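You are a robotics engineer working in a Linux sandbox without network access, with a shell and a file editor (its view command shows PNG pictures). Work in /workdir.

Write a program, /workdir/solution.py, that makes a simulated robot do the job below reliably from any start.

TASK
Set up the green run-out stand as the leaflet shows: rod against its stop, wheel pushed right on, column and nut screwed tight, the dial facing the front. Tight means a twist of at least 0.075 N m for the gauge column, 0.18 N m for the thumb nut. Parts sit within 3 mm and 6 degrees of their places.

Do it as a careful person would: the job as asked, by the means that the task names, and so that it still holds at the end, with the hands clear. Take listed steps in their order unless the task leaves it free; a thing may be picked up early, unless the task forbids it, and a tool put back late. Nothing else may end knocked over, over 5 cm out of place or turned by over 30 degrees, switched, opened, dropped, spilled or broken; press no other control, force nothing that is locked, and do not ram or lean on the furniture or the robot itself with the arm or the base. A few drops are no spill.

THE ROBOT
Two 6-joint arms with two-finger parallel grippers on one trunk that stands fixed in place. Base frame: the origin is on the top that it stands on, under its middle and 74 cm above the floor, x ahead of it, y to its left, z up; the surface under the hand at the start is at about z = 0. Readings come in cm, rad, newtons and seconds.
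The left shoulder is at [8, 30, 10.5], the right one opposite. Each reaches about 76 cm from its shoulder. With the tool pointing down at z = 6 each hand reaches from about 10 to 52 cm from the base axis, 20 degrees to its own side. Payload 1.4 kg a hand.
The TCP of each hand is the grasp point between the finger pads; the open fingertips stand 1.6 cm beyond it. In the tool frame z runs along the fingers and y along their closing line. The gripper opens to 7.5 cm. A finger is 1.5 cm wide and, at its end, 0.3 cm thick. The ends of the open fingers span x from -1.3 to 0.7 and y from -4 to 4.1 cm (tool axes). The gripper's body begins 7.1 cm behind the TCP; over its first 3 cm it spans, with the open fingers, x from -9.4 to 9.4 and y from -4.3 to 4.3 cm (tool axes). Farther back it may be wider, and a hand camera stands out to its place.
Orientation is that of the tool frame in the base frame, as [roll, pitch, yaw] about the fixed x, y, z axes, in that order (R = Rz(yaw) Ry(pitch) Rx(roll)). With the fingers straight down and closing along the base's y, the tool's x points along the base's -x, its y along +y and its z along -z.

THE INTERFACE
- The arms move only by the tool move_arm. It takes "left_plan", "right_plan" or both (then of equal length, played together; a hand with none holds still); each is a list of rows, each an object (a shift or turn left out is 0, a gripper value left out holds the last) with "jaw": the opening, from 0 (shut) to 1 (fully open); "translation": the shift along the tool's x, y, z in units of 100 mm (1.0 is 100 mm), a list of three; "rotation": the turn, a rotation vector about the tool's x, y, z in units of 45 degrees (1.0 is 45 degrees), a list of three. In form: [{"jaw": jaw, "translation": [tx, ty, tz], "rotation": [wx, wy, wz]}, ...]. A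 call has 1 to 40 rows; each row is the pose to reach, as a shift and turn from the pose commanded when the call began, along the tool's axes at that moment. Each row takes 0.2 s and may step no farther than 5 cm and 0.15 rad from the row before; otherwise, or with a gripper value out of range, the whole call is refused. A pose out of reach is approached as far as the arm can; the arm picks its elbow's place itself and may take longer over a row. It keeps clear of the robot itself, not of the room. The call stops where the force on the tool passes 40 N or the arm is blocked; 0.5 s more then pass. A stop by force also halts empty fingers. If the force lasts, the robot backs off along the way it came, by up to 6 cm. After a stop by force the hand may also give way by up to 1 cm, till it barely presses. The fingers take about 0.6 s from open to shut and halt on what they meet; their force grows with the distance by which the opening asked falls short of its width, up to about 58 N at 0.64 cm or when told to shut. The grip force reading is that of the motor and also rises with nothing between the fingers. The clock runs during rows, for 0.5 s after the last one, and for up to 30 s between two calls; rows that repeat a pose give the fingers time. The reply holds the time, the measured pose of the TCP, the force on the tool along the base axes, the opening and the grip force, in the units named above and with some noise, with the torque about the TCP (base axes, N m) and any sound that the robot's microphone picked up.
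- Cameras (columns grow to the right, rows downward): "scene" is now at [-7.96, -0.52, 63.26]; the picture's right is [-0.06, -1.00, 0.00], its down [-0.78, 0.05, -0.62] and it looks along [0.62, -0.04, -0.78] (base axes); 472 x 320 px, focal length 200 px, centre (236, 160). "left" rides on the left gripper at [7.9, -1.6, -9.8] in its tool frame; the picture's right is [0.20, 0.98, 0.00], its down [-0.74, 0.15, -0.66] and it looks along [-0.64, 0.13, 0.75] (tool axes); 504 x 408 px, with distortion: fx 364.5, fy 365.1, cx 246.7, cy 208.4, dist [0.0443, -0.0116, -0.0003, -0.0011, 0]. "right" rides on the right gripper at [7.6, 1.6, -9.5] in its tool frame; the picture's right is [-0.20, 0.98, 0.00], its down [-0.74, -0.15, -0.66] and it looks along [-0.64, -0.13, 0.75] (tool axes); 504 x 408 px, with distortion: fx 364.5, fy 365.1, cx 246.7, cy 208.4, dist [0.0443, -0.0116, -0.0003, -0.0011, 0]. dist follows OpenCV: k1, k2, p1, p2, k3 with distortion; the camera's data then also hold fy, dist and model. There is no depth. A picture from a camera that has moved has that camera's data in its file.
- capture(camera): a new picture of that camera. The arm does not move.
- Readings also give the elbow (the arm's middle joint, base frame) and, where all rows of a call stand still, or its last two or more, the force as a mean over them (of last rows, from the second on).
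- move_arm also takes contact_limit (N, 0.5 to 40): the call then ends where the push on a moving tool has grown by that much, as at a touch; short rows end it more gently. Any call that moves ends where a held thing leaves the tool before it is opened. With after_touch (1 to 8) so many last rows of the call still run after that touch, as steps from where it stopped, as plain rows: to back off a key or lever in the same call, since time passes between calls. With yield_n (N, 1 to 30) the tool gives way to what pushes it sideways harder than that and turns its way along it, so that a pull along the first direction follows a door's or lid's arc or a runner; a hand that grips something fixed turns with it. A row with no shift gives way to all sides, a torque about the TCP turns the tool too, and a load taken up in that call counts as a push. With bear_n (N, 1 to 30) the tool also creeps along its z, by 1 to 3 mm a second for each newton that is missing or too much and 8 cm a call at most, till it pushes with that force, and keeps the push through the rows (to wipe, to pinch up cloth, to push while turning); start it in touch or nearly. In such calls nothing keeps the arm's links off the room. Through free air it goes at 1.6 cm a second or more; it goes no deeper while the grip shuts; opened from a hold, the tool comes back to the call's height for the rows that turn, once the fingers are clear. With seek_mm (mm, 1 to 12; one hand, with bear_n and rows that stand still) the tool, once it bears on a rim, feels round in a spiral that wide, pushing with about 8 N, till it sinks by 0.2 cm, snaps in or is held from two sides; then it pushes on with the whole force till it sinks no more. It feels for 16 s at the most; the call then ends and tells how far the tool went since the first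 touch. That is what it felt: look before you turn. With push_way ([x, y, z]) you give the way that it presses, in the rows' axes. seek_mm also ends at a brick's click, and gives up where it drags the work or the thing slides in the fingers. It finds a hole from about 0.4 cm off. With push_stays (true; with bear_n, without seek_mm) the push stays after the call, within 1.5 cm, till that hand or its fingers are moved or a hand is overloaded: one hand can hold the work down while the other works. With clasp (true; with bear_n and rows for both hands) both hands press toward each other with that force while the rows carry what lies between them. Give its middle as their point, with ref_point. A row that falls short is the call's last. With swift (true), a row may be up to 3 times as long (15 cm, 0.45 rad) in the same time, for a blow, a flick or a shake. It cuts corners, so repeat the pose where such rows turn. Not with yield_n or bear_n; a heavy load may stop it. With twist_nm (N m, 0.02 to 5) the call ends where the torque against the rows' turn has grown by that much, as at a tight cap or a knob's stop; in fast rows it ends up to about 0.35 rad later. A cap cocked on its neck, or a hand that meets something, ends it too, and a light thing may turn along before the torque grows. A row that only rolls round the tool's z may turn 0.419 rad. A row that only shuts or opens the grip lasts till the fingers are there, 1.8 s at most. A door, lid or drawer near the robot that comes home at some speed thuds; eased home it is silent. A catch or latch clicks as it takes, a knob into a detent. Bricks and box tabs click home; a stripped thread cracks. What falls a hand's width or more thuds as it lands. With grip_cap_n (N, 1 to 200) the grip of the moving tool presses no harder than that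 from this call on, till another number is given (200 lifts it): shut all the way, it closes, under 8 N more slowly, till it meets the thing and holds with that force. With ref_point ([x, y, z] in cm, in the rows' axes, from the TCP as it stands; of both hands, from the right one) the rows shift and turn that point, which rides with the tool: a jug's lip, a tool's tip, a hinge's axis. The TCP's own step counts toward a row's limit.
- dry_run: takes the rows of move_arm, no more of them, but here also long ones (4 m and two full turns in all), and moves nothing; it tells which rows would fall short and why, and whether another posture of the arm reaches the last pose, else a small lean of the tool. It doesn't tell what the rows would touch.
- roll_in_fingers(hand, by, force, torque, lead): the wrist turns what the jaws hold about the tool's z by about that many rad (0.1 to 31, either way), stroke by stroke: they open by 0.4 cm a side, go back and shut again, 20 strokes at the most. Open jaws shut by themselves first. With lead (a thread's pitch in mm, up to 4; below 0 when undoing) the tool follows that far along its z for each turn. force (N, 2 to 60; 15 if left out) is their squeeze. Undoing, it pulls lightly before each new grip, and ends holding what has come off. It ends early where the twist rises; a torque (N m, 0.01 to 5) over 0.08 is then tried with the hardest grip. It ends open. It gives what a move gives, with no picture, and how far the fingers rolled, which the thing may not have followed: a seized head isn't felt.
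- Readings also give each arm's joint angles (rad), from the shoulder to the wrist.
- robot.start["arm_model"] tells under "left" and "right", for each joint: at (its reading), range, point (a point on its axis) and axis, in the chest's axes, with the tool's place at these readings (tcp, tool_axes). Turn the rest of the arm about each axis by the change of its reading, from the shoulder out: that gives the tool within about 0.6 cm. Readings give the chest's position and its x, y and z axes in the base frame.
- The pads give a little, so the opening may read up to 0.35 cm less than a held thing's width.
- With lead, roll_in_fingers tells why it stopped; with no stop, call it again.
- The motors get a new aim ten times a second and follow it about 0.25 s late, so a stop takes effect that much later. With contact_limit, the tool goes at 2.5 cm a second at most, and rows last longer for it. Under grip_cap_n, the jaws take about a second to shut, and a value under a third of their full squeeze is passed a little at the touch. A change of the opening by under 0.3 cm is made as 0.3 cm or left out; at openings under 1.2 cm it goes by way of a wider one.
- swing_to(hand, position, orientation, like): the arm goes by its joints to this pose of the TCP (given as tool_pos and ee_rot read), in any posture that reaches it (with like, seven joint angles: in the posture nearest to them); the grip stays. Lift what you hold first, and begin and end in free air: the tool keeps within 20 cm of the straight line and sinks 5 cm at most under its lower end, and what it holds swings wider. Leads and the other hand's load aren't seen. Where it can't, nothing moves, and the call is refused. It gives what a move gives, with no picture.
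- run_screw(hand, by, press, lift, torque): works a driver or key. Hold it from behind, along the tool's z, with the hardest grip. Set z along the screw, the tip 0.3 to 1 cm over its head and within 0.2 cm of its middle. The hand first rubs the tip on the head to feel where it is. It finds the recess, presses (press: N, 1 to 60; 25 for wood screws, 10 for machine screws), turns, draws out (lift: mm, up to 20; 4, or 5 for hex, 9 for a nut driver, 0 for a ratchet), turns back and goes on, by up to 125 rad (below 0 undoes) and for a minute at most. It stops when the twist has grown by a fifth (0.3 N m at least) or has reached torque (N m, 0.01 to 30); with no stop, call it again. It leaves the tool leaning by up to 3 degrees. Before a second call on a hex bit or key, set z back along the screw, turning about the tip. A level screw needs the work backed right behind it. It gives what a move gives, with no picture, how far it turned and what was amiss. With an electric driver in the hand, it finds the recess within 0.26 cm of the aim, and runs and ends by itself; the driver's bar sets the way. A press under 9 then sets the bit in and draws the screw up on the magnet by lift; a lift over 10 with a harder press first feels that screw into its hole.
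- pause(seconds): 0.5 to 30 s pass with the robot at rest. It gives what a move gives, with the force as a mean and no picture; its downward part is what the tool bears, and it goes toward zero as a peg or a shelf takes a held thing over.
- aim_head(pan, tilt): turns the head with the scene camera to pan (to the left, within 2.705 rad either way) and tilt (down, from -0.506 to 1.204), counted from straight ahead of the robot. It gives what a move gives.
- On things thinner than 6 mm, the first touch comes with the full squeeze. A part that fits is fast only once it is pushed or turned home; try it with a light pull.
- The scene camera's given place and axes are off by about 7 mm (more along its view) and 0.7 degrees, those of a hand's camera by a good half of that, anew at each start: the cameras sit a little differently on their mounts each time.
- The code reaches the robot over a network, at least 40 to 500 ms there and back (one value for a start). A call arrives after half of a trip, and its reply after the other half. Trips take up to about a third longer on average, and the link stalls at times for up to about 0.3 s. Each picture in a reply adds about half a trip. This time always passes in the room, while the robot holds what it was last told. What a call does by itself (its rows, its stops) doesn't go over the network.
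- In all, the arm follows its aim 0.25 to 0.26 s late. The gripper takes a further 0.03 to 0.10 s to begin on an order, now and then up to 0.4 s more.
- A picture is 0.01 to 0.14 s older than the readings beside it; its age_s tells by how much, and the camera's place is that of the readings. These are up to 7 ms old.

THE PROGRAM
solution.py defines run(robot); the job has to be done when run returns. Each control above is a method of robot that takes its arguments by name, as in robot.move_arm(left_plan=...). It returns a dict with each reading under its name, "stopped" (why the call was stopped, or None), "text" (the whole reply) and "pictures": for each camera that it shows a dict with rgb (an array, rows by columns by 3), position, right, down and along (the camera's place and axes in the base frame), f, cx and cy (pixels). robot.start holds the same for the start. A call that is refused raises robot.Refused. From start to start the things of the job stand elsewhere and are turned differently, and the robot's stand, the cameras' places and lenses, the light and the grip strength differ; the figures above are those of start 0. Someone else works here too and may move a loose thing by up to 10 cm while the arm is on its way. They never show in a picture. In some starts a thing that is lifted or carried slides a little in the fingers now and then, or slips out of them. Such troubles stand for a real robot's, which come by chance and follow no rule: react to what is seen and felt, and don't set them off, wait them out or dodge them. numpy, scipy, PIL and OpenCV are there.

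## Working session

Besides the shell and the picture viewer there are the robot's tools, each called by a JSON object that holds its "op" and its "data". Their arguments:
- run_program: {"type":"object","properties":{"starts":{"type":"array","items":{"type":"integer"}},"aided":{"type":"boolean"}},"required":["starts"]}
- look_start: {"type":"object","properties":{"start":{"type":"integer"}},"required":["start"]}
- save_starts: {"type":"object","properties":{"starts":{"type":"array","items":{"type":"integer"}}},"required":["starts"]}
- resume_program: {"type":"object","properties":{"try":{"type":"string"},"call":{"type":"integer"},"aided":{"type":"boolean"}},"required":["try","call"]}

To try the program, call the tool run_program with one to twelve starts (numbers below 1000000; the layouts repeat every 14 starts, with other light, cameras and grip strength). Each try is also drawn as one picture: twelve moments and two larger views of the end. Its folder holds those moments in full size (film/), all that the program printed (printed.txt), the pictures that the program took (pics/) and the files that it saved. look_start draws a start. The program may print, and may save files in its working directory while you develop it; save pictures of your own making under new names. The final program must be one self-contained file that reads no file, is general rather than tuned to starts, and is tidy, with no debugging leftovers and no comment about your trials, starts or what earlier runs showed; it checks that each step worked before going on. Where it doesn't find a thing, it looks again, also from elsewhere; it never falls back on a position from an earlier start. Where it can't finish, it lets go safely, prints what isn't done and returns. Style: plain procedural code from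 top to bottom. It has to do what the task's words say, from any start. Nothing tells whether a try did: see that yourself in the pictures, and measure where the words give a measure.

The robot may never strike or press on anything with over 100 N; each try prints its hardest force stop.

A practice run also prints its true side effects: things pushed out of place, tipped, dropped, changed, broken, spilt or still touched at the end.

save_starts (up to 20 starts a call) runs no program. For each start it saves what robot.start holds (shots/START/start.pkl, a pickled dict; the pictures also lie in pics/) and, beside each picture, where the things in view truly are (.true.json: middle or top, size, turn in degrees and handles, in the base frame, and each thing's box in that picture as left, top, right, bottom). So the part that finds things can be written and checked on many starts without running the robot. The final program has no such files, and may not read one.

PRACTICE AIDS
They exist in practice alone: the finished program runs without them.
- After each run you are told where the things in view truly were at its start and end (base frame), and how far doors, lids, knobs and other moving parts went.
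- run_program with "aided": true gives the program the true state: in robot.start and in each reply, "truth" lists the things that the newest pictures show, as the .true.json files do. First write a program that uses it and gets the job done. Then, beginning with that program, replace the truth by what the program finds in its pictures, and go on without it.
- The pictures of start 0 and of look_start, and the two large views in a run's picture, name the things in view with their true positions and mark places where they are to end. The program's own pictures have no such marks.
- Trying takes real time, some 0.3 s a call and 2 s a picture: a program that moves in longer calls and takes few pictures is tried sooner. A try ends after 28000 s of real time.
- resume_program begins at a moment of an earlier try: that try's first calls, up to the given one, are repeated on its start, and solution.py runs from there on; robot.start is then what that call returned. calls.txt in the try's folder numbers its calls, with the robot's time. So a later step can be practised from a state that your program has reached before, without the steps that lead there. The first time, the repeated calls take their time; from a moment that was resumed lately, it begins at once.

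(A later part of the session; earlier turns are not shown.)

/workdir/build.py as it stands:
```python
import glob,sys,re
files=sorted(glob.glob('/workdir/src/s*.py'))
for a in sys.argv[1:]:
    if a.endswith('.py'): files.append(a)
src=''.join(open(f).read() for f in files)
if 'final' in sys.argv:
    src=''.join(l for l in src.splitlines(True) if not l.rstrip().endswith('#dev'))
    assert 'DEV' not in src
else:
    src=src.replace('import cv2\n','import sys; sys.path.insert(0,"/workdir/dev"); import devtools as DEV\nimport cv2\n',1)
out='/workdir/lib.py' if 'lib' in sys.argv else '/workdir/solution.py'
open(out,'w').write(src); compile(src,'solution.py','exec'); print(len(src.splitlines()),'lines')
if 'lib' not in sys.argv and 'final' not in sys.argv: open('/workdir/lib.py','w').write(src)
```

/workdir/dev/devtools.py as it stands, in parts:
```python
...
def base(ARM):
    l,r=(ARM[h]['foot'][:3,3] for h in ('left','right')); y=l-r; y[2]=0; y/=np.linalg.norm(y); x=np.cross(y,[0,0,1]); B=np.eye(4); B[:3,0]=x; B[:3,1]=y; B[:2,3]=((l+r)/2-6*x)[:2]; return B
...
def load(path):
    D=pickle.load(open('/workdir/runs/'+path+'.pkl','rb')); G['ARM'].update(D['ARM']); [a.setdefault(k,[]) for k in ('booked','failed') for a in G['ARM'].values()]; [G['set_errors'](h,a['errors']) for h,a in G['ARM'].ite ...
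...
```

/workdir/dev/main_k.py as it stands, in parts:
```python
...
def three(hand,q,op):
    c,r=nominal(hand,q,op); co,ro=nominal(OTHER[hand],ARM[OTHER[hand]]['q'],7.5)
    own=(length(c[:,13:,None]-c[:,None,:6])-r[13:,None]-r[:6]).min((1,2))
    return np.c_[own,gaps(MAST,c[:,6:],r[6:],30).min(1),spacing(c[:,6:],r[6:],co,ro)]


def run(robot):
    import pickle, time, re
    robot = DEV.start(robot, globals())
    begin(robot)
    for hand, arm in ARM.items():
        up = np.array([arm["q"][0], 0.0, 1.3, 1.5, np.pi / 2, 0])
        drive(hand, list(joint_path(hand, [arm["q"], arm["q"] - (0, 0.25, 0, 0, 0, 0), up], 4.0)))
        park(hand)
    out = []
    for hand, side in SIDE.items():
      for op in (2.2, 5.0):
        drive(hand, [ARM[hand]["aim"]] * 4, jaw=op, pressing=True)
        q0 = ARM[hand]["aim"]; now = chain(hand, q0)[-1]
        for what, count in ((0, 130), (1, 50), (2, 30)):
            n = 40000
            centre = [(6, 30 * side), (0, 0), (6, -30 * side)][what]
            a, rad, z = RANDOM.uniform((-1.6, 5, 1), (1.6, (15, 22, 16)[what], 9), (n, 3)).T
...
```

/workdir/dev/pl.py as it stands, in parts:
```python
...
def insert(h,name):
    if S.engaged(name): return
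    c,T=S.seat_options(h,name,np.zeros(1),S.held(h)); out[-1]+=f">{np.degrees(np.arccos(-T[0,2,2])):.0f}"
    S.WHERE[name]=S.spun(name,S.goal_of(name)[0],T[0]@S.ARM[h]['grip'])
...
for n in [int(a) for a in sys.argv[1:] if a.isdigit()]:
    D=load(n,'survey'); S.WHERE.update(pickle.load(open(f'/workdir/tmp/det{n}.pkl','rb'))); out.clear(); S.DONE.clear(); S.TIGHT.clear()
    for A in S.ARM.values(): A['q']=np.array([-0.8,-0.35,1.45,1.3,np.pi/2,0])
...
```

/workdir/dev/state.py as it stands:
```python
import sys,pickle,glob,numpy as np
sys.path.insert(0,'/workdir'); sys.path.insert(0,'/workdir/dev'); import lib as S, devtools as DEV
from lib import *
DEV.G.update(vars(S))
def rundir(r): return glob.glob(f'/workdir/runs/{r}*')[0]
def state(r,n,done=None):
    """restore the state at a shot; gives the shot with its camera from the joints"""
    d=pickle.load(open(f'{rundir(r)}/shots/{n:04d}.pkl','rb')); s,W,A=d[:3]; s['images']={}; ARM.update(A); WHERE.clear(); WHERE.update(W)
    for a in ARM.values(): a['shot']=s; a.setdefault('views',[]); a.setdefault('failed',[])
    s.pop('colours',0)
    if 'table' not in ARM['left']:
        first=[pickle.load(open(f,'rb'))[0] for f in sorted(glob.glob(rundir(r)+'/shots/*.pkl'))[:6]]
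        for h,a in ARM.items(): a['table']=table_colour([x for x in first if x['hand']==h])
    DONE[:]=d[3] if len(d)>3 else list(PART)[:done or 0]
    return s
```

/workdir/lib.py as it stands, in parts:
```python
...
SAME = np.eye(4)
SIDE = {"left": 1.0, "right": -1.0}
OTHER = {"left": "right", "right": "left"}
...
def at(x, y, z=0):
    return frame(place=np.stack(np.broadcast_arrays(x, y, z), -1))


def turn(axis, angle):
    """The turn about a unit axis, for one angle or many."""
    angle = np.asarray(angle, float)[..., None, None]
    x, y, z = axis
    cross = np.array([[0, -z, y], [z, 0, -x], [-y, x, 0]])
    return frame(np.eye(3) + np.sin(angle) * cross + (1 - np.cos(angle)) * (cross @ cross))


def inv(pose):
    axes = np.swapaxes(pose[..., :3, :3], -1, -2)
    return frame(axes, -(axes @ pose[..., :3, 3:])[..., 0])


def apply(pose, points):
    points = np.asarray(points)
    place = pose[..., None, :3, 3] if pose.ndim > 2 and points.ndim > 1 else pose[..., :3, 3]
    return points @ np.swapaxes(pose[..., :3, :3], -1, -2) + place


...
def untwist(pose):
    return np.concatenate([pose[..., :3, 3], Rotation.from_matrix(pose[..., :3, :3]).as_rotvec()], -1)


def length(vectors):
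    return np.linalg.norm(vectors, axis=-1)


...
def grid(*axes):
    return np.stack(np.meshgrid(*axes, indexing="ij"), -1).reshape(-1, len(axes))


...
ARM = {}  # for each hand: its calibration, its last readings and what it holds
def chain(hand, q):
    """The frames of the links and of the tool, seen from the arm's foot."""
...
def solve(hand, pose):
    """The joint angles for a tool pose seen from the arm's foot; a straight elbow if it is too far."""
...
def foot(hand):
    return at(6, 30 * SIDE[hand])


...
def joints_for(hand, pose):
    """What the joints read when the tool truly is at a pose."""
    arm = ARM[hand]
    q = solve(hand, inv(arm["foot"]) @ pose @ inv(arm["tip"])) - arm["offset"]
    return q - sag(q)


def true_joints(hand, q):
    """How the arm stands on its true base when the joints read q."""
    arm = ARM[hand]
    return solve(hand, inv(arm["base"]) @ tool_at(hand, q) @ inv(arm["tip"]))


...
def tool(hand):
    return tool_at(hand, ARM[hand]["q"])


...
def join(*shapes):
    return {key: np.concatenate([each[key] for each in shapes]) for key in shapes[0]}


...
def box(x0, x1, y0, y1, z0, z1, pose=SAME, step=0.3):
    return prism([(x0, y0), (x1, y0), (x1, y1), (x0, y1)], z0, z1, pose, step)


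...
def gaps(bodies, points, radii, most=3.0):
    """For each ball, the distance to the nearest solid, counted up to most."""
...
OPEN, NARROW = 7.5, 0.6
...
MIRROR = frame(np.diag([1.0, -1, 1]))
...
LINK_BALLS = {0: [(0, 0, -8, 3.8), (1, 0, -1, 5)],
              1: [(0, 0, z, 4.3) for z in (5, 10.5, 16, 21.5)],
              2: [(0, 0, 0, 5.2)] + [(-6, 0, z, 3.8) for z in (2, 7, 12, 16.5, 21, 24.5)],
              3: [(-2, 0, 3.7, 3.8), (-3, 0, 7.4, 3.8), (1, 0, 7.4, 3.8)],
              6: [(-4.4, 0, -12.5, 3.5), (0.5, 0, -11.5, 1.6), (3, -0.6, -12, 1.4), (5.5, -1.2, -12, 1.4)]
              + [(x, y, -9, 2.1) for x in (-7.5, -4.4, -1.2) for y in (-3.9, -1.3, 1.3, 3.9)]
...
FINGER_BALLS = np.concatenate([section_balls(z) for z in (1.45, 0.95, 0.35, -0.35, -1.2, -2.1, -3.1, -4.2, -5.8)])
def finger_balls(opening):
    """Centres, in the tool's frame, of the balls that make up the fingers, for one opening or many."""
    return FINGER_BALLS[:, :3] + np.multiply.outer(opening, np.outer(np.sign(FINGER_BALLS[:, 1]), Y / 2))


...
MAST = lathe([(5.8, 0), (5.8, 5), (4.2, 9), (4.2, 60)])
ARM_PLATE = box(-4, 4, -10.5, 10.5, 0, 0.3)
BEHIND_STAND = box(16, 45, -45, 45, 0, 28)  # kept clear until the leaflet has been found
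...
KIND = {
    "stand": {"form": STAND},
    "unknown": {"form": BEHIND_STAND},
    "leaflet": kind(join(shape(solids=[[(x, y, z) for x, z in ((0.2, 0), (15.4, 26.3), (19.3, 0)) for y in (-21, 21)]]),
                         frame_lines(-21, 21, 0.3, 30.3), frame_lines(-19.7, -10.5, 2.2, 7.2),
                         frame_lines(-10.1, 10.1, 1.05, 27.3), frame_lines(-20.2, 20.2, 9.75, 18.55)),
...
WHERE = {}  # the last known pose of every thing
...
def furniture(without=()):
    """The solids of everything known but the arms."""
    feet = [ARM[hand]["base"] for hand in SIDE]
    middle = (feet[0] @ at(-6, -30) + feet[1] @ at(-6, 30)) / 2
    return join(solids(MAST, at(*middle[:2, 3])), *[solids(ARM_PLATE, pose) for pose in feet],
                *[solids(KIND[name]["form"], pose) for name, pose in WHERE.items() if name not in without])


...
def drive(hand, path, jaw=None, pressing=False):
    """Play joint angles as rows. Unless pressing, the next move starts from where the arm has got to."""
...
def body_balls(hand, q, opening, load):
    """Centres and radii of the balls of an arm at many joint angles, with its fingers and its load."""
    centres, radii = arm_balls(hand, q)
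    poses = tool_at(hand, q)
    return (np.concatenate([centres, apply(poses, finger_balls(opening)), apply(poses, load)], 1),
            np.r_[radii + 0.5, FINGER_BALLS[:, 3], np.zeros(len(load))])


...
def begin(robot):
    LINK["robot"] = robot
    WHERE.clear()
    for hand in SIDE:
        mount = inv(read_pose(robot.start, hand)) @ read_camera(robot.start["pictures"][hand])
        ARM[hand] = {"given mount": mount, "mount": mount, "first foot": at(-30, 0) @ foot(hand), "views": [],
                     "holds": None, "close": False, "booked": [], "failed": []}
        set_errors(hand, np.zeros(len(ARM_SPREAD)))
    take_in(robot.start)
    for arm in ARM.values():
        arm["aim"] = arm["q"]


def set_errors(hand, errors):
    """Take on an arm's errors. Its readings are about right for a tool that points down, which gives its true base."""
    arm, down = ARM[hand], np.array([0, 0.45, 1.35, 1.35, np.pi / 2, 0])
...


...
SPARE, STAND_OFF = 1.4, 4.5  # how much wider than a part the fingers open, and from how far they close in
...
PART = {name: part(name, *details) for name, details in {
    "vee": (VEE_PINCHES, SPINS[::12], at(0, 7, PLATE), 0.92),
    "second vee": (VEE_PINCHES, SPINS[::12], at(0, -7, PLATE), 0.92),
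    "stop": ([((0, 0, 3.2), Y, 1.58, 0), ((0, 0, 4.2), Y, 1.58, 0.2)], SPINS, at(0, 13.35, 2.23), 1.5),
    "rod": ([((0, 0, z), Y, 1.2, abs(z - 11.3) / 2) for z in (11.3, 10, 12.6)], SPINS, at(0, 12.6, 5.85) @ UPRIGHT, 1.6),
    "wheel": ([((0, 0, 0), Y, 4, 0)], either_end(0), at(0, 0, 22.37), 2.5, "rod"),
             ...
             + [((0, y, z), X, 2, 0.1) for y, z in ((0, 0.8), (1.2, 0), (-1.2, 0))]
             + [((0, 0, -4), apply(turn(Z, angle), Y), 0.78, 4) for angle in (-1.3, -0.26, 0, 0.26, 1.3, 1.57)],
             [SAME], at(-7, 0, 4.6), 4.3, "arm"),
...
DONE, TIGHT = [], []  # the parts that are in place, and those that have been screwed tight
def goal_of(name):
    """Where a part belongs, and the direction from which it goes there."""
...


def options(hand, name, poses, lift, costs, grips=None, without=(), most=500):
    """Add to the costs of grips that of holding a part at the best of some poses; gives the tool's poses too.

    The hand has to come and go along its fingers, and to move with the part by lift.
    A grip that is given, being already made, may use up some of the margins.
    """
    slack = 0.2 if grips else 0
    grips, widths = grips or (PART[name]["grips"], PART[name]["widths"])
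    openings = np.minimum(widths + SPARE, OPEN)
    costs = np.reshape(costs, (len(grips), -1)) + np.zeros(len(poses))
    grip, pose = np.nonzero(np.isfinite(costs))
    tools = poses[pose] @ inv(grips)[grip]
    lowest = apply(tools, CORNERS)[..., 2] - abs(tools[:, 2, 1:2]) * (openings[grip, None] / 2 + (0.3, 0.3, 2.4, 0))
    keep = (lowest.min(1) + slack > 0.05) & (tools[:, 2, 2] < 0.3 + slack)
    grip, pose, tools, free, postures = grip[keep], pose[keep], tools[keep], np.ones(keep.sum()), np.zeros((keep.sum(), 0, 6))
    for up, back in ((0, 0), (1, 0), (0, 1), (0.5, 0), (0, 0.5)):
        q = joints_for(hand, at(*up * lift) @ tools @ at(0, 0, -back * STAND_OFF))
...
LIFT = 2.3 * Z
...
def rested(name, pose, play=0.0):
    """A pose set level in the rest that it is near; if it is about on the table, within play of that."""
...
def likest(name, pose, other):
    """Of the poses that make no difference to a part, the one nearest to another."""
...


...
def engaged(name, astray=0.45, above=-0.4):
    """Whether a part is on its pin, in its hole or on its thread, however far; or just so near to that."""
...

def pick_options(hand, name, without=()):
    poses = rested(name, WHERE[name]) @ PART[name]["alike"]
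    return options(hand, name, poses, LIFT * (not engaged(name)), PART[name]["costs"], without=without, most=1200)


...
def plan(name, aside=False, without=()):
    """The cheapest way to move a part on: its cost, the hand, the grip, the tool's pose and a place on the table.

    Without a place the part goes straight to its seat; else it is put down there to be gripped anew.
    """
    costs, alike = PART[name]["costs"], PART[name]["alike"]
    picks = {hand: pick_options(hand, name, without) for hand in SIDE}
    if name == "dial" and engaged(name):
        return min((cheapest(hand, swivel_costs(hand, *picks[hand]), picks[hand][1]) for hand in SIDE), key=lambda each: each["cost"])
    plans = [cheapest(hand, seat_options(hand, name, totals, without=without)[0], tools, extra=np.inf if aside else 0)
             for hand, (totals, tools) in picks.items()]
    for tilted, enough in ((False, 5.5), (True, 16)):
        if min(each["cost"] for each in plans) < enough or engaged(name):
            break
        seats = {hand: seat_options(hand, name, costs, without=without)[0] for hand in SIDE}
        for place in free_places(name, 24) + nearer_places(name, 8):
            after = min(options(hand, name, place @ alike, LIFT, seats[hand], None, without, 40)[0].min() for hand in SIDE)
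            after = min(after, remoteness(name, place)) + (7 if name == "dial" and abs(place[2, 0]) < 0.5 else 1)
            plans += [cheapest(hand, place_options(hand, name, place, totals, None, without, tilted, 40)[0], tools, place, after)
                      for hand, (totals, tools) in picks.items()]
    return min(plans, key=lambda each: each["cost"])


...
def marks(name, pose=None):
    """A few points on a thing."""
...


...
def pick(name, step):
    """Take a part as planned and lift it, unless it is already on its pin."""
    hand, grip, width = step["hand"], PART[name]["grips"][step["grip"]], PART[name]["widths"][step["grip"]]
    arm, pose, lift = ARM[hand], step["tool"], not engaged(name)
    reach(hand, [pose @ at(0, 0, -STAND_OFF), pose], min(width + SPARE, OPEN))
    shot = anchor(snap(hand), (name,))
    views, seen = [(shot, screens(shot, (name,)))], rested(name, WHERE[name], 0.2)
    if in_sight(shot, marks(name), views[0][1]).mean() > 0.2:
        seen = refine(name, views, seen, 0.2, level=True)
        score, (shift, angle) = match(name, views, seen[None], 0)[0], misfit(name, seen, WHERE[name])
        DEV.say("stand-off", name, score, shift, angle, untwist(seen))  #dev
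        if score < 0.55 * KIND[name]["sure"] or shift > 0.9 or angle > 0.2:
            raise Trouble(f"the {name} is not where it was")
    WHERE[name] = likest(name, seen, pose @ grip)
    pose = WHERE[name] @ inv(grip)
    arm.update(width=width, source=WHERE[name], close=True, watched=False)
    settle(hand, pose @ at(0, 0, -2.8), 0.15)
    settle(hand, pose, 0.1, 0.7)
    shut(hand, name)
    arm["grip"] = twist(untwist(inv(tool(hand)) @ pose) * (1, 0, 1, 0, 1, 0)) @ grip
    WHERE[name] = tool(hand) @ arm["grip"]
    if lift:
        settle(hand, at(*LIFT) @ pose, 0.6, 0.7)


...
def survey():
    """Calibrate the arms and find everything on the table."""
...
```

```bash
cd /workdir/dev; export OMP_NUM_THREADS=1 OPENBLAS_NUM_THREADS=1; cat > guard.py <<'EOF'
from state import *
import re,collections
names=[f'L{i}.{k}' for i,b in LINK_BALLS.items() for k in range(len(b))]+[f'F{z:.0f}' for z in FINGER_BALLS[:,2]]
def nominal(hand,q,op):
    links=[foot(hand)@l for l in chain(hand,q)]; T=links[6]; links[6]=T@(SAME if hand=='left' else MIRROR)
    c=np.concatenate([apply(links[i],np.array(b)[:,:3]) for i,b in LINK_BALLS.items()]+[apply(T,finger_balls(op))],-2); r=np.concatenate([np.array(b)[:,3] for b in LINK_BALLS.values()]+[FINGER_BALLS[:,3]]); return c,r
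def samples(run):
    for hand,op,what,path,text,qo in pickle.load(open(f'/workdir/runs/{run}/guard.pkl','rb')):
        m=re.search(r"\(row (\d+): ([^;]*)",text)
        if not m: yield hand,op,what,path,None,text[:40],qo
        else: yield hand,op,what,path,int(m.group(1))-1,m.group(2),qo
if __name__=='__main__':
  for run in ('037_start23','037_start4'):
    R=collections.defaultdict(list); why=collections.Counter()
    for hand,op,what,path,k,text,qo in samples(run):
        why[what,text[:40]]+=1
        if k is not None and 'body' not in text and 'other' not in text: continue
        q=path[-1 if k is None else max(k-1,0)]; c,r=nominal(hand,q,op)
        if what==0: D=length(c[13:,None]-c[None,:6])-r[13:,None]-r[None,:6]; i,j=np.unravel_index(D.argmin(),D.shape); key=names[13+i],names[j]; d=D.min()
        if what==1: D=gaps(MAST,c[6:],r[6:],30); key=names[6+D.argmin()],'mast'; d=D.min()
        if what==2: co,ro=nominal(OTHER[hand],qo,7.5); D=length(c[6:,None]-co[None])-r[6:,None]-ro[None]; i,j=np.unravel_index(D.argmin(),D.shape); key=names[6+i],'o'+names[j]; d=D.min()
        a=key[0]; a='cam' if a in('L6.16','L6.17','L6.18','L6.19') else 'body' if a.startswith('L6') else a[:2] if a[0]=='L' else 'wedge' if float(a[1:])<-2.5 else 'tip'
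        R[key[1],a,k is None].append(d)
    print(run,dict(why))
    for k in sorted(R):
        if len(R[k])>3: print('  ',k,len(R[k]),np.percentile(R[k],[0,10,50,90,100]).round(1))
EOF
python guard.py
```

```text
037_start23 {(0, "the arm would meet the robot's body"): 377, (0, 'every row is in reach'): 132, (0, 'joint 4, 6 at its end (1 is at the shoul'): 2, (0, 'joint 1 at its end (1 is at the shoulder'): 1, (0, 'joint 4 at its end (1 is at the shoulder'): 7, (1, 'every row is in reach'): 128, (1, "the arm would meet the robot's body"): 68, (1, 'joint 6 at its end (1 is at the shoulder'): 2, (0, "the arm can't take that pose from this p"): 1, (2, 'the arm would meet the other arm'): 1}
   ('L0.0', 'tip', False) 7 [-0.1  0.1  0.4  0.7  0.7]
   ('L0.1', 'body', False) 86 [-1.3 -0.5  0.6  2.1  4.1]
   ('L0.1', 'body', True) 27 [-1.3 -1.2 -0.5  0.1  0.1]
   ('L0.1', 'cam', False) 33 [-0.6 -0.3  0.3  0.8  3.3]
   ('L0.1', 'cam', True) 11 [-1.2 -1.2 -0.5 -0.1  0.2]
   ('L0.1', 'tip', False) 43 [0.4 0.5 0.9 3.3 4.8]
   ('L0.1', 'wedge', False) 109 [0.1 0.6 1.1 3.6 8.6]
   ('L1.0', 'body', False) 15 [-0.3  0.1  0.9  5.9  8.2]
   ('L1.0', 'cam', False) 62 [-1.2 -0.7  0.2  2.5  4.5]
   ('L1.0', 'cam', True) 56 [-1.5 -1.  -0.2  0.1  0.3]
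   ('L1.1', 'cam', False) 22 [-0.5 -0.3  0.3  2.   4.7]
   ('L1.1', 'cam', True) 32 [-1.5 -1.2 -0.5  0.2  0.3]
   ('mast', 'L2', True) 12 [-1. -1.  0.  0.  0.]
   ('mast', 'L3', True) 13 [-1. -1.  0.  0.  0.]
   ('mast', 'body', False) 34 [-1. -1.  0.  0.  1.]
   ('mast', 'body', True) 60 [-1. -1.  0.  0.  0.]
   ('mast', 'cam', False) 5 [-1.  -0.6  0.   0.   0. ]
   ('mast', 'cam', True) 30 [-1. -1.  0.  0.  0.]
   ('mast', 'tip', False) 20 [-1. -1.  0.  0.  0.]
   ('mast', 'tip', True) 10 [-1.  -0.1  0.   0.   0. ]
   ('mast', 'wedge', False) 6 [-1. -1. -1.  2.  2.]
037_start4 {(0, "the arm would meet the robot's body"): 373, (0, 'every row is in reach'): 136, (0, 'joint 4, 6 at its end (1 is at the shoul'): 2, (0, 'joint 1 at its end (1 is at the shoulder'): 1, (0, 'joint 4 at its end (1 is at the shoulder'): 7, (1, 'every row is in reach'): 129, (1, "the arm would meet the robot's body"): 67, (1, 'joint 6 at its end (1 is at the shoulder'): 2, (0, "the arm can't take that pose from this p"): 1, (2, 'the arm would meet the other arm'): 1}
   ('L0.0', 'tip', False) 7 [-0.1 -0.   0.4  0.7  0.7]
   ('L0.1', 'body', False) 86 [-1.1 -0.5  0.5  2.   4.2]
   ('L0.1', 'body', True) 28 [-1.4 -1.3 -0.6  0.1  0.1]
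   ('L0.1', 'cam', False) 32 [-0.6 -0.5  0.1  0.8  3.3]
   ('L0.1', 'cam', True) 12 [-1.2 -1.2 -0.4  0.2  0.2]
   ('L0.1', 'tip', False) 43 [0.4 0.5 0.8 3.3 4.5]
   ('L0.1', 'wedge', False) 108 [0.1 0.6 1.1 3.5 8.6]
   ('L1.0', 'body', False) 15 [-0.3  0.1  0.9  5.9  8.2]
   ('L1.0', 'cam', False) 60 [-1.2 -0.7  0.2  2.6  4.7]
   ('L1.0', 'cam', True) 58 [-1.5 -1.  -0.3  0.1  0.3]
   ('L1.1', 'cam', False) 22 [-0.4 -0.2  0.3  2.   4.7]
   ('L1.1', 'cam', True) 32 [-1.5 -1.2 -0.5  0.2  0.3]
   ('mast', 'L2', True) 12 [-1. -1.  0.  0.  0.]
   ('mast', 'L3', True) 13 [-1. -1.  0.  0.  0.]
   ('mast', 'body', False) 31 [-1. -1.  0.  0.  1.]
   ('mast', 'body', True) 61 [-1. -1.  0.  0.  0.]
   ('mast', 'cam', False) 4 [-1.  -0.7  0.   0.   0. ]
   ('mast', 'cam', True) 30 [-1. -1.  0.  0.  0.]
   ('mast', 'tip', False) 23 [-1. -1.  0.  0.  0.]
   ('mast', 'tip', True) 10 [-1.  -0.1  0.   0.   0. ]
   ('mast', 'wedge', False) 6 [-1. -1. -1.  2.  2.]
```

```bash
cd /workdir/dev; export OMP_NUM_THREADS=1 OPENBLAS_NUM_THREADS=1; cat > t.py <<'EOF'
from state import *
for run,m,h,p in (('034_start23',743,'left',[-17.06,-15.64,5.41]),('034_start23',757,'right',[-17.27,-17.62,4.44]),('034_start23',714,'right',None)):
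    s=state(run,m); T=tool(h)
    if p: T[:3,3]=p
    print(h,joints_for(h,T).round(3).tolist(),ARM[OTHER[h]]['q'].round(2), true_joints(h,joints_for(h,T)).round(3))
EOF
python t.py; cd ..; python - <<'EOF'
s=open('dev/main_k.py').read(); a=s.index('    out = []')
s=s[:a]+'''    for hand, q in (("left", [1.36, 0.42, 1.72, 0.21, 1.3, 0.15]), ("right", [1.21, 0.12, 2.27, 1.33, 1.6, -0.57]), ("right", [0.84, -0.32, 2.42, 1.26, 1.39, -0.84])):
        drive(hand, [ARM[hand]["aim"]] * 4, jaw=2.2, pressing=True)
        q0 = ARM[hand]["aim"]; now = chain(hand, q0)[-1]; T = chain(hand, np.array(q))[-1]
        for name, P in [("same", T), ("x+1", at(1, 0) @ T), ("y+1", at(0, 1) @ T), ("z+1", at(0, 0, 1) @ T), ("spin+", T @ turn(Z, 0.15)), ("spin-", T @ turn(Z, -0.15)), ("Y+", T @ turn(Y, 0.08)), ("Y-", T @ turn(Y, -0.08)), ("X+", T @ turn(X, 0.08)), ("X-", T @ turn(X, -0.08))]:
            d = np.linspace(-5, 5, 26); line_ = solve(hand, P @ at(0, 0, d)); first = line_[0]
            high = np.r_[first[0], first[1] - 0.4, first[2] - 0.2, first[3:]]
            path = np.r_[np.linspace(q0, high, 9)[1:], np.linspace(high, first, 6)[1:], line_]
            steps = untwist(inv(now) @ chain(hand, path)[-1])
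            rows = [{"translation": (s[:3] / 10).tolist(), "rotation": (s[3:] / (np.pi / 4)).tolist()} for s in steps]
            text = robot.dry_run(**{hand + "_plan": rows})["text"]; m = re.search(r"\\(row (\\d+): ([^;]*)", text)
            print(hand, name, (round(d[int(m.group(1)) - 14], 1) if int(m.group(1)) > 13 else "lead", m.group(2)[-20:], three(hand, path[int(m.group(1)) - 1][None], 2.2).round(1)) if m else "free")
'''
s=s.replace('gaps(MAST,c[:,6:],r[6:],30)','gaps(MAST,c[:,6:],r[6:],30.)')
open('dev/main_k2.py','w').write(s)
EOF
python build.py dev/main_k2.py
```

```text
left [1.357, 0.415, 1.724, 0.211, 1.296, 0.153] [ 0.01 -0.35  1.45  1.3   1.58  0.01] [1.338 0.459 1.684 0.279 1.352 0.141]
right [1.212, 0.116, 2.274, 1.331, 1.602, -0.572] [-0.   -0.34  1.43  1.31  1.56 -0.01] [ 1.243  0.139  2.253  1.306  1.635 -0.579]
right [0.787, -0.316, 2.34, 1.35, 1.4, -0.893] [-0.01 -0.35  1.44  1.3   1.56 -0.01] [ 0.842 -0.313  2.339  1.313  1.437 -0.876]
2092 lines
```

{"op": "run_program", "data": {"starts": [23], "aided": true}}

```text
start 23: the program ran to its end; ended at 19 s after 37 calls; force stops 0; side effects: none; picture: runs/038_start23/film.png
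truly, at the start (base frame, cm): test rod middle [49.6, 31.2, 3.2], turned -98.0 degrees; turning wheel middle [42.4, 28.2, 4.2], turned -98.0 degrees; height sleeve middle [46.7, -35.4, 2.5], turned 180.0 degrees; gauge board middle [36.7, -36.0, 2.8], turned -94.0 degrees; cradle board middle [46.2, 31.7, 1.6], turned -98.0 degrees; leaflet middle [62.7, -4.2, 13.3], turned -90.0 degrees
truly, at the end (base frame, cm): test rod middle [49.6, 31.2, 3.2], turned -98.0 degrees; turning wheel middle [42.4, 28.2, 4.2], turned -98.0 degrees; cradle board middle [46.2, 31.7, 1.6], turned -98.0 degrees
left same (np.float64(0.6), "eet the robot's body", array([[22.3,  2.9,  3.8]]))
left x+1 (np.float64(3.4), "eet the robot's body", array([[22.6,  4.4,  2.6]]))
left y+1 (np.float64(1.0), "eet the robot's body", array([[22.1,  2.5,  4.5]]))
left z+1 (np.float64(1.8), "eet the robot's body", array([[22.5,  3.5,  3. ]]))
left spin+ (np.float64(0.6), "eet the robot's body", array([[22.2,  3.7,  3.8]]))
left spin- (np.float64(0.6), "eet the robot's body", array([[22.2,  2.7,  3.8]]))
left Y+ (np.float64(0.6), "eet the robot's body", array([[22.7,  3.2,  3.7]]))
left Y- (np.float64(0.6), "eet the robot's body", array([[21.8,  2.8,  3.8]]))
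left X+ (np.float64(0.6), "eet the robot's body", array([[22.2,  3.4,  3.9]]))
left X- (np.float64(0.6), "eet the robot's body", array([[22.3,  2.7,  3.8]]))
right same (np.float64(1.0), "eet the robot's body", array([[ 1.5,  6.4, 29.3]]))
right x+1 (np.float64(4.6), "eet the robot's body", array([[ 1. ,  7.9, 30.7]]))
right y+1 (np.float64(2.2), "eet the robot's body", array([[ 1.1,  6. , 28.6]]))
right z+1 ('lead', ' is at the shoulder)', array([[ 4.5,  6.5, 31.1]]))
right spin+ (np.float64(1.0), "eet the robot's body", array([[ 0.2,  6.5, 29.4]]))
right spin- (np.float64(0.2), "eet the robot's body", array([[ 3. ,  6.2, 28.9]]))
right Y+ ('lead', ' is at the shoulder)', array([[ 4.5,  5.3, 28.8]]))
right Y- (np.float64(1.0), "eet the robot's body", array([[ 1.3,  6.8, 30.4]]))
right X+ (np.float64(1.4), "eet the robot's body", array([[ 0.7,  5.9, 29.4]]))
right X- ('lead', ' is at the shoulder)', array([[ 5.1,  6.8, 29.9]]))
right same (np.float64(2.2), "eet the robot's body", array([[ 1.1, 10.8, 38.6]]))
right x+1 (np.float64(5.0), "eet the robot's body", array([[ 0.8, 11.1, 38.6]]))
right y+1 (np.float64(2.6), "eet the robot's body", array([[ 0.9, 10. , 37.6]]))
right z+1 (np.float64(1.8), "eet the robot's body", array([[ 1.4, 10.9, 38.6]]))
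right spin+ (np.float64(2.2), "eet the robot's body", array([[-0.1, 10.9, 38.1]]))
right spin- (np.float64(1.4), "eet the robot's body", array([[ 1.9, 11. , 38.4]]))
right Y+ (np.float64(2.2), "eet the robot's body", array([[ 1. , 10.3, 37.7]]))
right Y- (np.float64(2.2), "eet the robot's body", array([[ 1.3, 11.4, 39.1]]))
right X+ (np.float64(2.6), "eet the robot's body", array([[ 0.5, 10.5, 38.6]]))
right X- (np.float64(1.4), "eet the robot's body", array([[ 2. , 11.3, 38.2]]))
```

```bash
cd /workdir/dev; export OMP_NUM_THREADS=1 OPENBLAS_NUM_THREADS=1; cat > guard2.py <<'EOF'
from guard import *
Sm=[]
for hand,op,what,path,k,text,qo in samples('037_start23'):
    if what or k is None or 'body' not in text or k<13: continue
    q=(path[k-1]+path[k])/2; c,r=nominal(hand,q,op); c=c-foot(hand)[:3,3]; c[:,1]*=SIDE[hand]
    D=length(c[13:,None]-c[None,:6])-r[13:,None]-r[None,:6]; i,j=np.unravel_index(D.argmin(),D.shape)
    Sm.append((c,r,D.min(),names[13+i],names[j],op))
def boxgap(c,r,hx,hy,H):
    d=np.maximum(abs(c-(0,0,H/2))-(hx,hy,H/2),0); g=length(d)-r; return g[13:]
far=[s for s in Sm if s[2]>2.0]; print(len(Sm),len(far))
for H in (5,6,6.7,7.5):
    for hx in (3.6,4):
        g=np.array([boxgap(s[0],s[1],hx,10.5,H).min() for s in far]); allg=np.array([boxgap(s[0],s[1],hx,10.5,H).min() for s in Sm])
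        print(H,hx,'far',np.percentile(g,[0,10,50,90,100]).round(1),'all min',np.percentile(allg,[0,2,10]).round(1))
R=collections.defaultdict(list)
for s in Sm:
    g=boxgap(s[0],s[1],4,10.5,6).min()
    if g>1.4: a=s[3]; a='cam' if a in('L6.16','L6.17','L6.18','L6.19') else 'body' if a.startswith('L6') else a[:2] if a[0]=='L' else 'wedge' if float(a[1:])<-2.5 else 'tip'; R[s[4],a].append(s[2])
for k in sorted(R): print(k,len(R[k]),np.percentile(R[k],[0,10,50,90,100]).round(1))
EOF
python guard2.py
```

```text
373 49
5 3.6 far [-0.8 -0.4  0.2  0.9  3.1] all min [-0.8 -0.4 -0.2]
5 4 far [-0.8 -0.5  0.1  0.9  2.9] all min [-1.  -0.5 -0.2]
6 3.6 far [-1.6 -0.4 -0.2  0.6  2.5] all min [-1.6 -0.7 -0.2]
6 4 far [-1.6 -0.6 -0.2  0.4  2.2] all min [-1.6 -1.  -0.3]
6.7 3.6 far [-2.1 -0.6 -0.2  0.5  1.9] all min [-2.1 -0.8 -0.4]
6.7 4 far [-2.1 -0.7 -0.2  0.4  1.7] all min [-2.1 -1.  -0.5]
7.5 3.6 far [-2.1 -0.8 -0.2  0.5  1.4] all min [-2.1 -1.1 -0.7]
7.5 4 far [-2.1 -0.9 -0.3  0.3  1.1] all min [-2.1 -1.2 -0.8]
('L0.1', 'body') 34 [-1.2 -0.5  0.3  0.9  1.3]
('L0.1', 'cam') 16 [-0.7 -0.5 -0.   0.4  0.6]
('L0.1', 'tip') 13 [0.3 0.5 0.7 1.1 1.2]
('L0.1', 'wedge') 52 [0.3 0.6 0.9 1.4 2.2]
('L1.0', 'body') 2 [-0.4 -0.3  0.2  0.7  0.9]
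('L1.0', 'cam') 17 [-1.3 -0.9 -0.2  0.2  0.6]
('L1.1', 'cam') 3 [0.1 0.2 0.2 0.2 0.2]
```

```bash
cd /workdir; export OMP_NUM_THREADS=1 OPENBLAS_NUM_THREADS=1; cat > tmp/p.py <<'EOF'
import sys; sys.path.insert(0,'tmp'); from sub import sub
sub('s3','''BEHIND_STAND =''','''FEET = join(*[box(-4, 4, -10.5, 10.5, 0, 6, foot(hand)) for hand in SIDE])  # as the robot's own guard takes them
BEHIND_STAND =''')
sub('s5','''def clearance(hand, q, opening,''','''def guard(hand, q, opening):
    """The room that the robot's own guard, which goes by the readings, leaves a hand at many joint angles."""
    links = [foot(hand) @ link for link in chain(hand, q)]
    palm = np.array(LINK_BALLS[6]) * (1, SIDE[hand], 1, 1)
    points = np.concatenate([apply(links[6], palm[:, :3]), apply(links[6], finger_balls(opening))], 1)
    sizes = np.r_[palm[:, 3], FINGER_BALLS[:, 3] + 0.35]
    rooms = [length(points - apply(links[i], ball[:3])[:, None]) - sizes - ball[3] - 0.7 for i in (0, 1) for ball in LINK_BALLS[i]]
    return np.min([gaps(FEET, points, sizes), *rooms], (0, 2))


def clearance(hand, q, opening,''')
sub('s5','''    centres, radii = body_balls(hand, np.atleast_2d(q), opening, load)
''','''    q = np.atleast_2d(q)
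    centres, radii = body_balls(hand, q, opening, load)
''')
sub('s5','''    room = np.minimum(gaps(bodies, points, sizes), points[..., 2] - sizes).min(1)
''','''    room = np.minimum(np.minimum(gaps(bodies, points, sizes), points[..., 2] - sizes).min(1), guard(hand, q, opening))
''')
EOF
python tmp/p.py; python build.py lib; cd dev; cat > errs.py <<'EOF'
import glob,pickle,numpy as np
E=[]
for f in sorted(glob.glob('/workdir/runs/0[01][019]_*/survey.pkl')+glob.glob('/workdir/runs/03[34]_*/survey.pkl')):
    D=pickle.load(open(f,'rb')); E+= [a['errors'] for a in D['ARM'].values()]
pickle.dump(np.array(E),open('/workdir/tmp/errs.pkl','wb')); print(len(E))
EOF
python errs.py; cat > tight.py <<'EOF'
import sys; args=sys.argv[1:]; sys.argv[1:]=[]
from pl import *
E=pickle.load(open('/workdir/tmp/errs.pkl','rb')); order=list(S.PART); rng=np.random.default_rng(0)
def reerr(h,e):
    A=S.ARM[h]; base=A['base'].copy(); S.set_errors(h,e); A['first foot']=base@S.inv(A['base'])@A['first foot']; S.set_errors(h,e)
for a in args[1:]:
    n,name=a.split(','); n=int(n); res=[]
    for k in range(int(args[0])):
        D=load(n,'survey'); S.WHERE.update(pickle.load(open(f'/workdir/tmp/det{n}.pkl','rb'))); i=order.index(name)
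        for h,A in S.ARM.items():
            A['q']=np.array([-0.8,-0.35,1.45,1.3,np.pi/2,0]); A['failed']=[]
            if k: reerr(h,E[rng.integers(len(E))])
        S.DONE[:]=order[:i]
        for e in order[:i]: S.WHERE[e]=S.goal_of(e)[0]
        c={h:S.pick_options(h,name)[0] for h in S.SIDE}
        res.append(' '.join(f"{h[0]}{v.min():.1f}({np.isfinite(v).sum()})" for h,v in c.items() if np.isfinite(v).any()) or 'NONE')
    print(a,S.marks(name).mean(0)[:2].round(1)-min((A['base'][:2,3] for A in S.ARM.values()),key=lambda b:S.length(b-S.marks(name).mean(0)[:2])).round(1),' | '.join(res),flush=True)
EOF
python tight.py 10 9,dial 13,dial "5,second vee" "8,second vee" 8,vee 3,dial 3,column 10,column 11,column
```

```text
2072 lines
46
9,dial [6.9 4.9] NONE | NONE | l6.8(3) | NONE | r7.0(1) | NONE | NONE | l6.8(3) | NONE | NONE
13,dial [ 7.9 -1.7] r6.3(4) | r6.2(4) | r6.2(6) | r6.2(6) | r6.3(5) | r6.8(2) | r6.2(5) | r6.3(2) | r6.3(5) | r6.1(6)
5,second vee [12.5  1. ] l1.3(40) r3.7(14) | l1.4(30) r2.8(16) | l1.3(40) r3.1(16) | l1.3(70) r2.8(16) | l1.3(50) r3.2(16) | l1.3(50) r2.8(16) | l1.3(50) r2.8(16) | l1.5(32) r2.9(16) | l1.4(50) r2.8(16) | l1.3(70) r2.7(16)
8,second vee [10.9  2.6] l3.6(4) | NONE | NONE | NONE | NONE | NONE | NONE | NONE | NONE | NONE
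8,vee [  0.7 -19.8] l1.1(72) r1.1(20) | l1.0(70) r1.2(20) | l1.1(86) r1.2(20) | l1.1(84) r1.3(14) | l1.1(78) r1.2(16) | l1.0(64) r1.2(20) | l1.0(68) r1.1(20) | l1.1(86) r1.1(20) | l1.0(66) r1.1(20) | l1.1(78) r1.5(10)
3,dial [41.1 22.6] r6.6(1) | r6.5(1) | r6.6(1) | r6.6(1) | r6.6(1) | r6.5(1) | r6.6(1) | r6.6(1) | r6.5(1) | r6.6(1)
3,column [14.3 -5.4] r1.3(15) | r1.2(15) | r1.2(13) | r1.3(13) | r1.2(15) | r1.2(16) | r1.3(17) | r1.3(13) | r1.3(13) | r1.3(16)
10,column [11.2  9.5] l2.4(9) r1.9(3) | l2.4(7) r3.0(1) | l2.4(5) | l2.4(5) r1.9(3) | l3.0(2) r3.0(1) | l2.3(5) r3.0(1) | l2.4(7) r1.9(3) | l3.2(1) r2.0(3) | l2.4(6) r1.9(3) | l2.4(4) r1.9(3)
11,column [12.1 11.1] l2.2(54) r1.3(12) | l2.2(52) r1.2(17) | l2.2(47) r1.2(15) | l2.2(46) r1.2(15) | l2.2(49) r1.2(17) | l2.3(34) r1.3(17) | l2.2(47) r1.2(14) | l2.2(39) r1.2(15) | l2.2(50) r1.3(12) | l2.3(45) r1.2(17)
```

```bash
cd /workdir; export OMP_NUM_THREADS=1 OPENBLAS_NUM_THREADS=1; cat > tmp/p.py <<'EOF'
import sys; sys.path.insert(0,'tmp'); from sub import sub
sub('s3','ARM_PLATE = box(-4, 4, -10.5, 10.5, 0, 0.3)','ARM_PLATE = join(box(-4, 4, -10.5, 10.5, 0, 0.3), box(-3, 3, -3, 3, 0, 6))')
sub('s8a','''    A grip that is given, being already made, may use up some of the margins.
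    """
    slack = 0.2 if grips else 0
    grips, widths = grips or (PART[name]["grips"], PART[name]["widths"])
''','''    A single grip, being already made, may use up some of the margins.
    """
    grips, widths = grips or (PART[name]["grips"], PART[name]["widths"])
    slack = 0.2 * (len(grips) == 1)
''')
sub('s8a','''def pick_options(hand, name, without=()):
    poses = rested(name, WHERE[name]) @ PART[name]["alike"]
    return options(hand, name, poses, LIFT * (not engaged(name)), PART[name]["costs"], without=without, most=1200)
''','''def pick_options(hand, name, without=(), askew=False):
    """The options for taking a part; if askew, also those in which the closing fingers have to turn it square."""
    grips, widths, costs = (PART[name][key] for key in ("grips", "widths", "costs"))
    poses = rested(name, WHERE[name]) @ PART[name]["alike"]
    totals, tools = options(hand, name, poses, LIFT * (not engaged(name)), costs, without=without, most=1200)
    fingers = finger_balls(np.minimum(widths + SPARE, OPEN))
    for lean, spin in grid([0, -0.2, 0.2], [0, -0.35, 0.35])[1:9 * askew]:
        skewed = at(0, 0, 0.8) @ turn(X, lean) @ turn(Z, spin) @ at(0, 0, -0.8) @ grips
        free = gaps(KIND[name]["form"], apply(inv(skewed), fingers), FINGER_BALLS[:, 3]).min(1) > 0.12
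        more, others = options(hand, name, poses, LIFT, np.where(free, costs + 2 + 2 * np.hypot(lean, spin), np.inf),
                               (skewed, widths), without)
        squared = marks(name, others @ grips)
        better = (more < totals) & (np.minimum(gaps(furniture((name, *without)), squared, 0), squared[..., 2]).min(1) > -0.4)
        totals[better], tools[better] = more[better], others[better]
    return totals, tools
''')
sub('s8a','''    picks = {hand: pick_options(hand, name, without) for hand in SIDE}
''','''    picks = {hand: pick_options(hand, name, without) for hand in SIDE}
    if min(totals.min() for totals, _ in picks.values()) > 4.5 and not engaged(name):
        picks = {hand: pick_options(hand, name, without, True) for hand in SIDE}
''')
sub('s8a','''             + [((0, 0, -4), apply(turn(Z, angle), Y), 0.78, 4) for angle in (-1.3, -0.26, 0, 0.26, 1.3, 1.57)],''',
'''             + [((0, 0, z), apply(turn(Z, angle), Y), 0.78, -z) for z in (-4, -5) for angle in (-1.3, -1, -0.26, 0, 0.26, 1, 1.3, 1.57)],''')
sub('s8b','''    arm, pose, lift = ARM[hand], step["tool"], not engaged(name)
''','''    arm, pose, lift = ARM[hand], step["tool"], not engaged(name)
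    approach = inv(pose) @ likest(name, rested(name, WHERE[name]), pose @ grip)
''')
sub('s8b','''    WHERE[name] = likest(name, seen, pose @ grip)
    pose = WHERE[name] @ inv(grip)
''','''    WHERE[name] = likest(name, seen, pose @ approach)
    pose = WHERE[name] @ inv(approach)
''')
sub('dev/tight.py',"S.pick_options(h,name)[0]","S.pick_options(h,name,(),True)[0]")
EOF
python tmp/p.py; python build.py lib; cd dev; (python tight.py 10 9,dial 3,dial > ../tmp/o1 &); time python tight.py 10 13,dial "8,second vee" 10,column; cat ../tmp/o1
```

```text
2087 lines
13,dial [ 7.9 -1.7] l10.7(2) r6.3(16) | l10.7(2) r6.2(24) | l10.7(3) r6.1(33) | l10.7(2) r6.8(10) | l10.7(3) r6.2(32) | l10.7(2) r5.3(35) | l10.7(2) r6.1(34) | l10.7(2) r6.1(30) | l10.7(2) r6.2(32) | l10.7(2) r6.3(16)
8,second vee [10.9  2.6] l3.6(27) | l4.3(30) | l3.8(27) | l2.5(52) | l1.9(50) | l4.3(30) | l2.2(30) | l4.3(28) | l2.8(33) | l5.1(9)
10,column [11.2  9.5] l2.4(23) r1.9(14) | l4.9(19) r4.1(16) | l2.3(20) r1.9(14) | l2.4(23) r1.9(16) | l2.4(28) r1.9(13) | l2.4(25) r1.9(15) | l2.4(24) r3.0(13) | l2.4(19) r1.9(15) | l2.4(22) r3.0(16) | l2.4(23) r4.1(15)
9,dial [6.9 4.9] l7.1(1) r5.1(7) | l5.0(19) r9.4(1) | l4.6(36) r6.7(29) | l5.4(7) | l4.9(20) r5.2(31) | l5.8(8) r4.9(11) | l4.9(19) r6.5(22) | l4.6(35) r5.1(7) | r6.9(3) | l4.9(19)
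real	0m54.479s
user	0m49.953s
sys	0m3.887s
```

```bash
cd /workdir && ls && wc -l src/*.py && cat tmp/o1 | tail -20 && ls runs | tail -20
```

```text
build.py
dev
lib.py
pics
runs
shots
solution.py
src
start0
tmp
   175 src/s1_frames.py
   180 src/s2_shapes.py
    93 src/s3_parts.py
   186 src/s4_vision.py
   244 src/s5_motion.py
   216 src/s6_calibrate.py
   158 src/s7_find.py
   283 src/s8a_plan.py
   408 src/s8b_handle.py
   143 src/s9_main.py
  2086 total
9,dial [6.9 4.9] l7.1(1) r5.1(7) | l5.0(19) r9.4(1) | l4.6(36) r6.7(29) | l5.4(7) | l4.9(20) r5.2(31) | l5.8(8) r4.9(11) | l4.9(19) r6.5(22) | l4.6(35) r5.1(7) | r6.9(3) | l4.9(19)
3,dial [41.1 22.6] r5.0(11) | r5.0(11) | r5.1(11) | r5.1(11) | r5.0(11) | r5.0(11) | r5.0(11) | r5.0(11) | r5.0(11) | r5.1(11)
031_start0
032_start1
032_start2
032_start3
032_start4
032_start5
033_start15
033_start16
033_start18
033_start19
033_start20
034_start14
034_start17
034_start21
034_start22
034_start23
036_start23
037_start23
037_start4
038_start23
```

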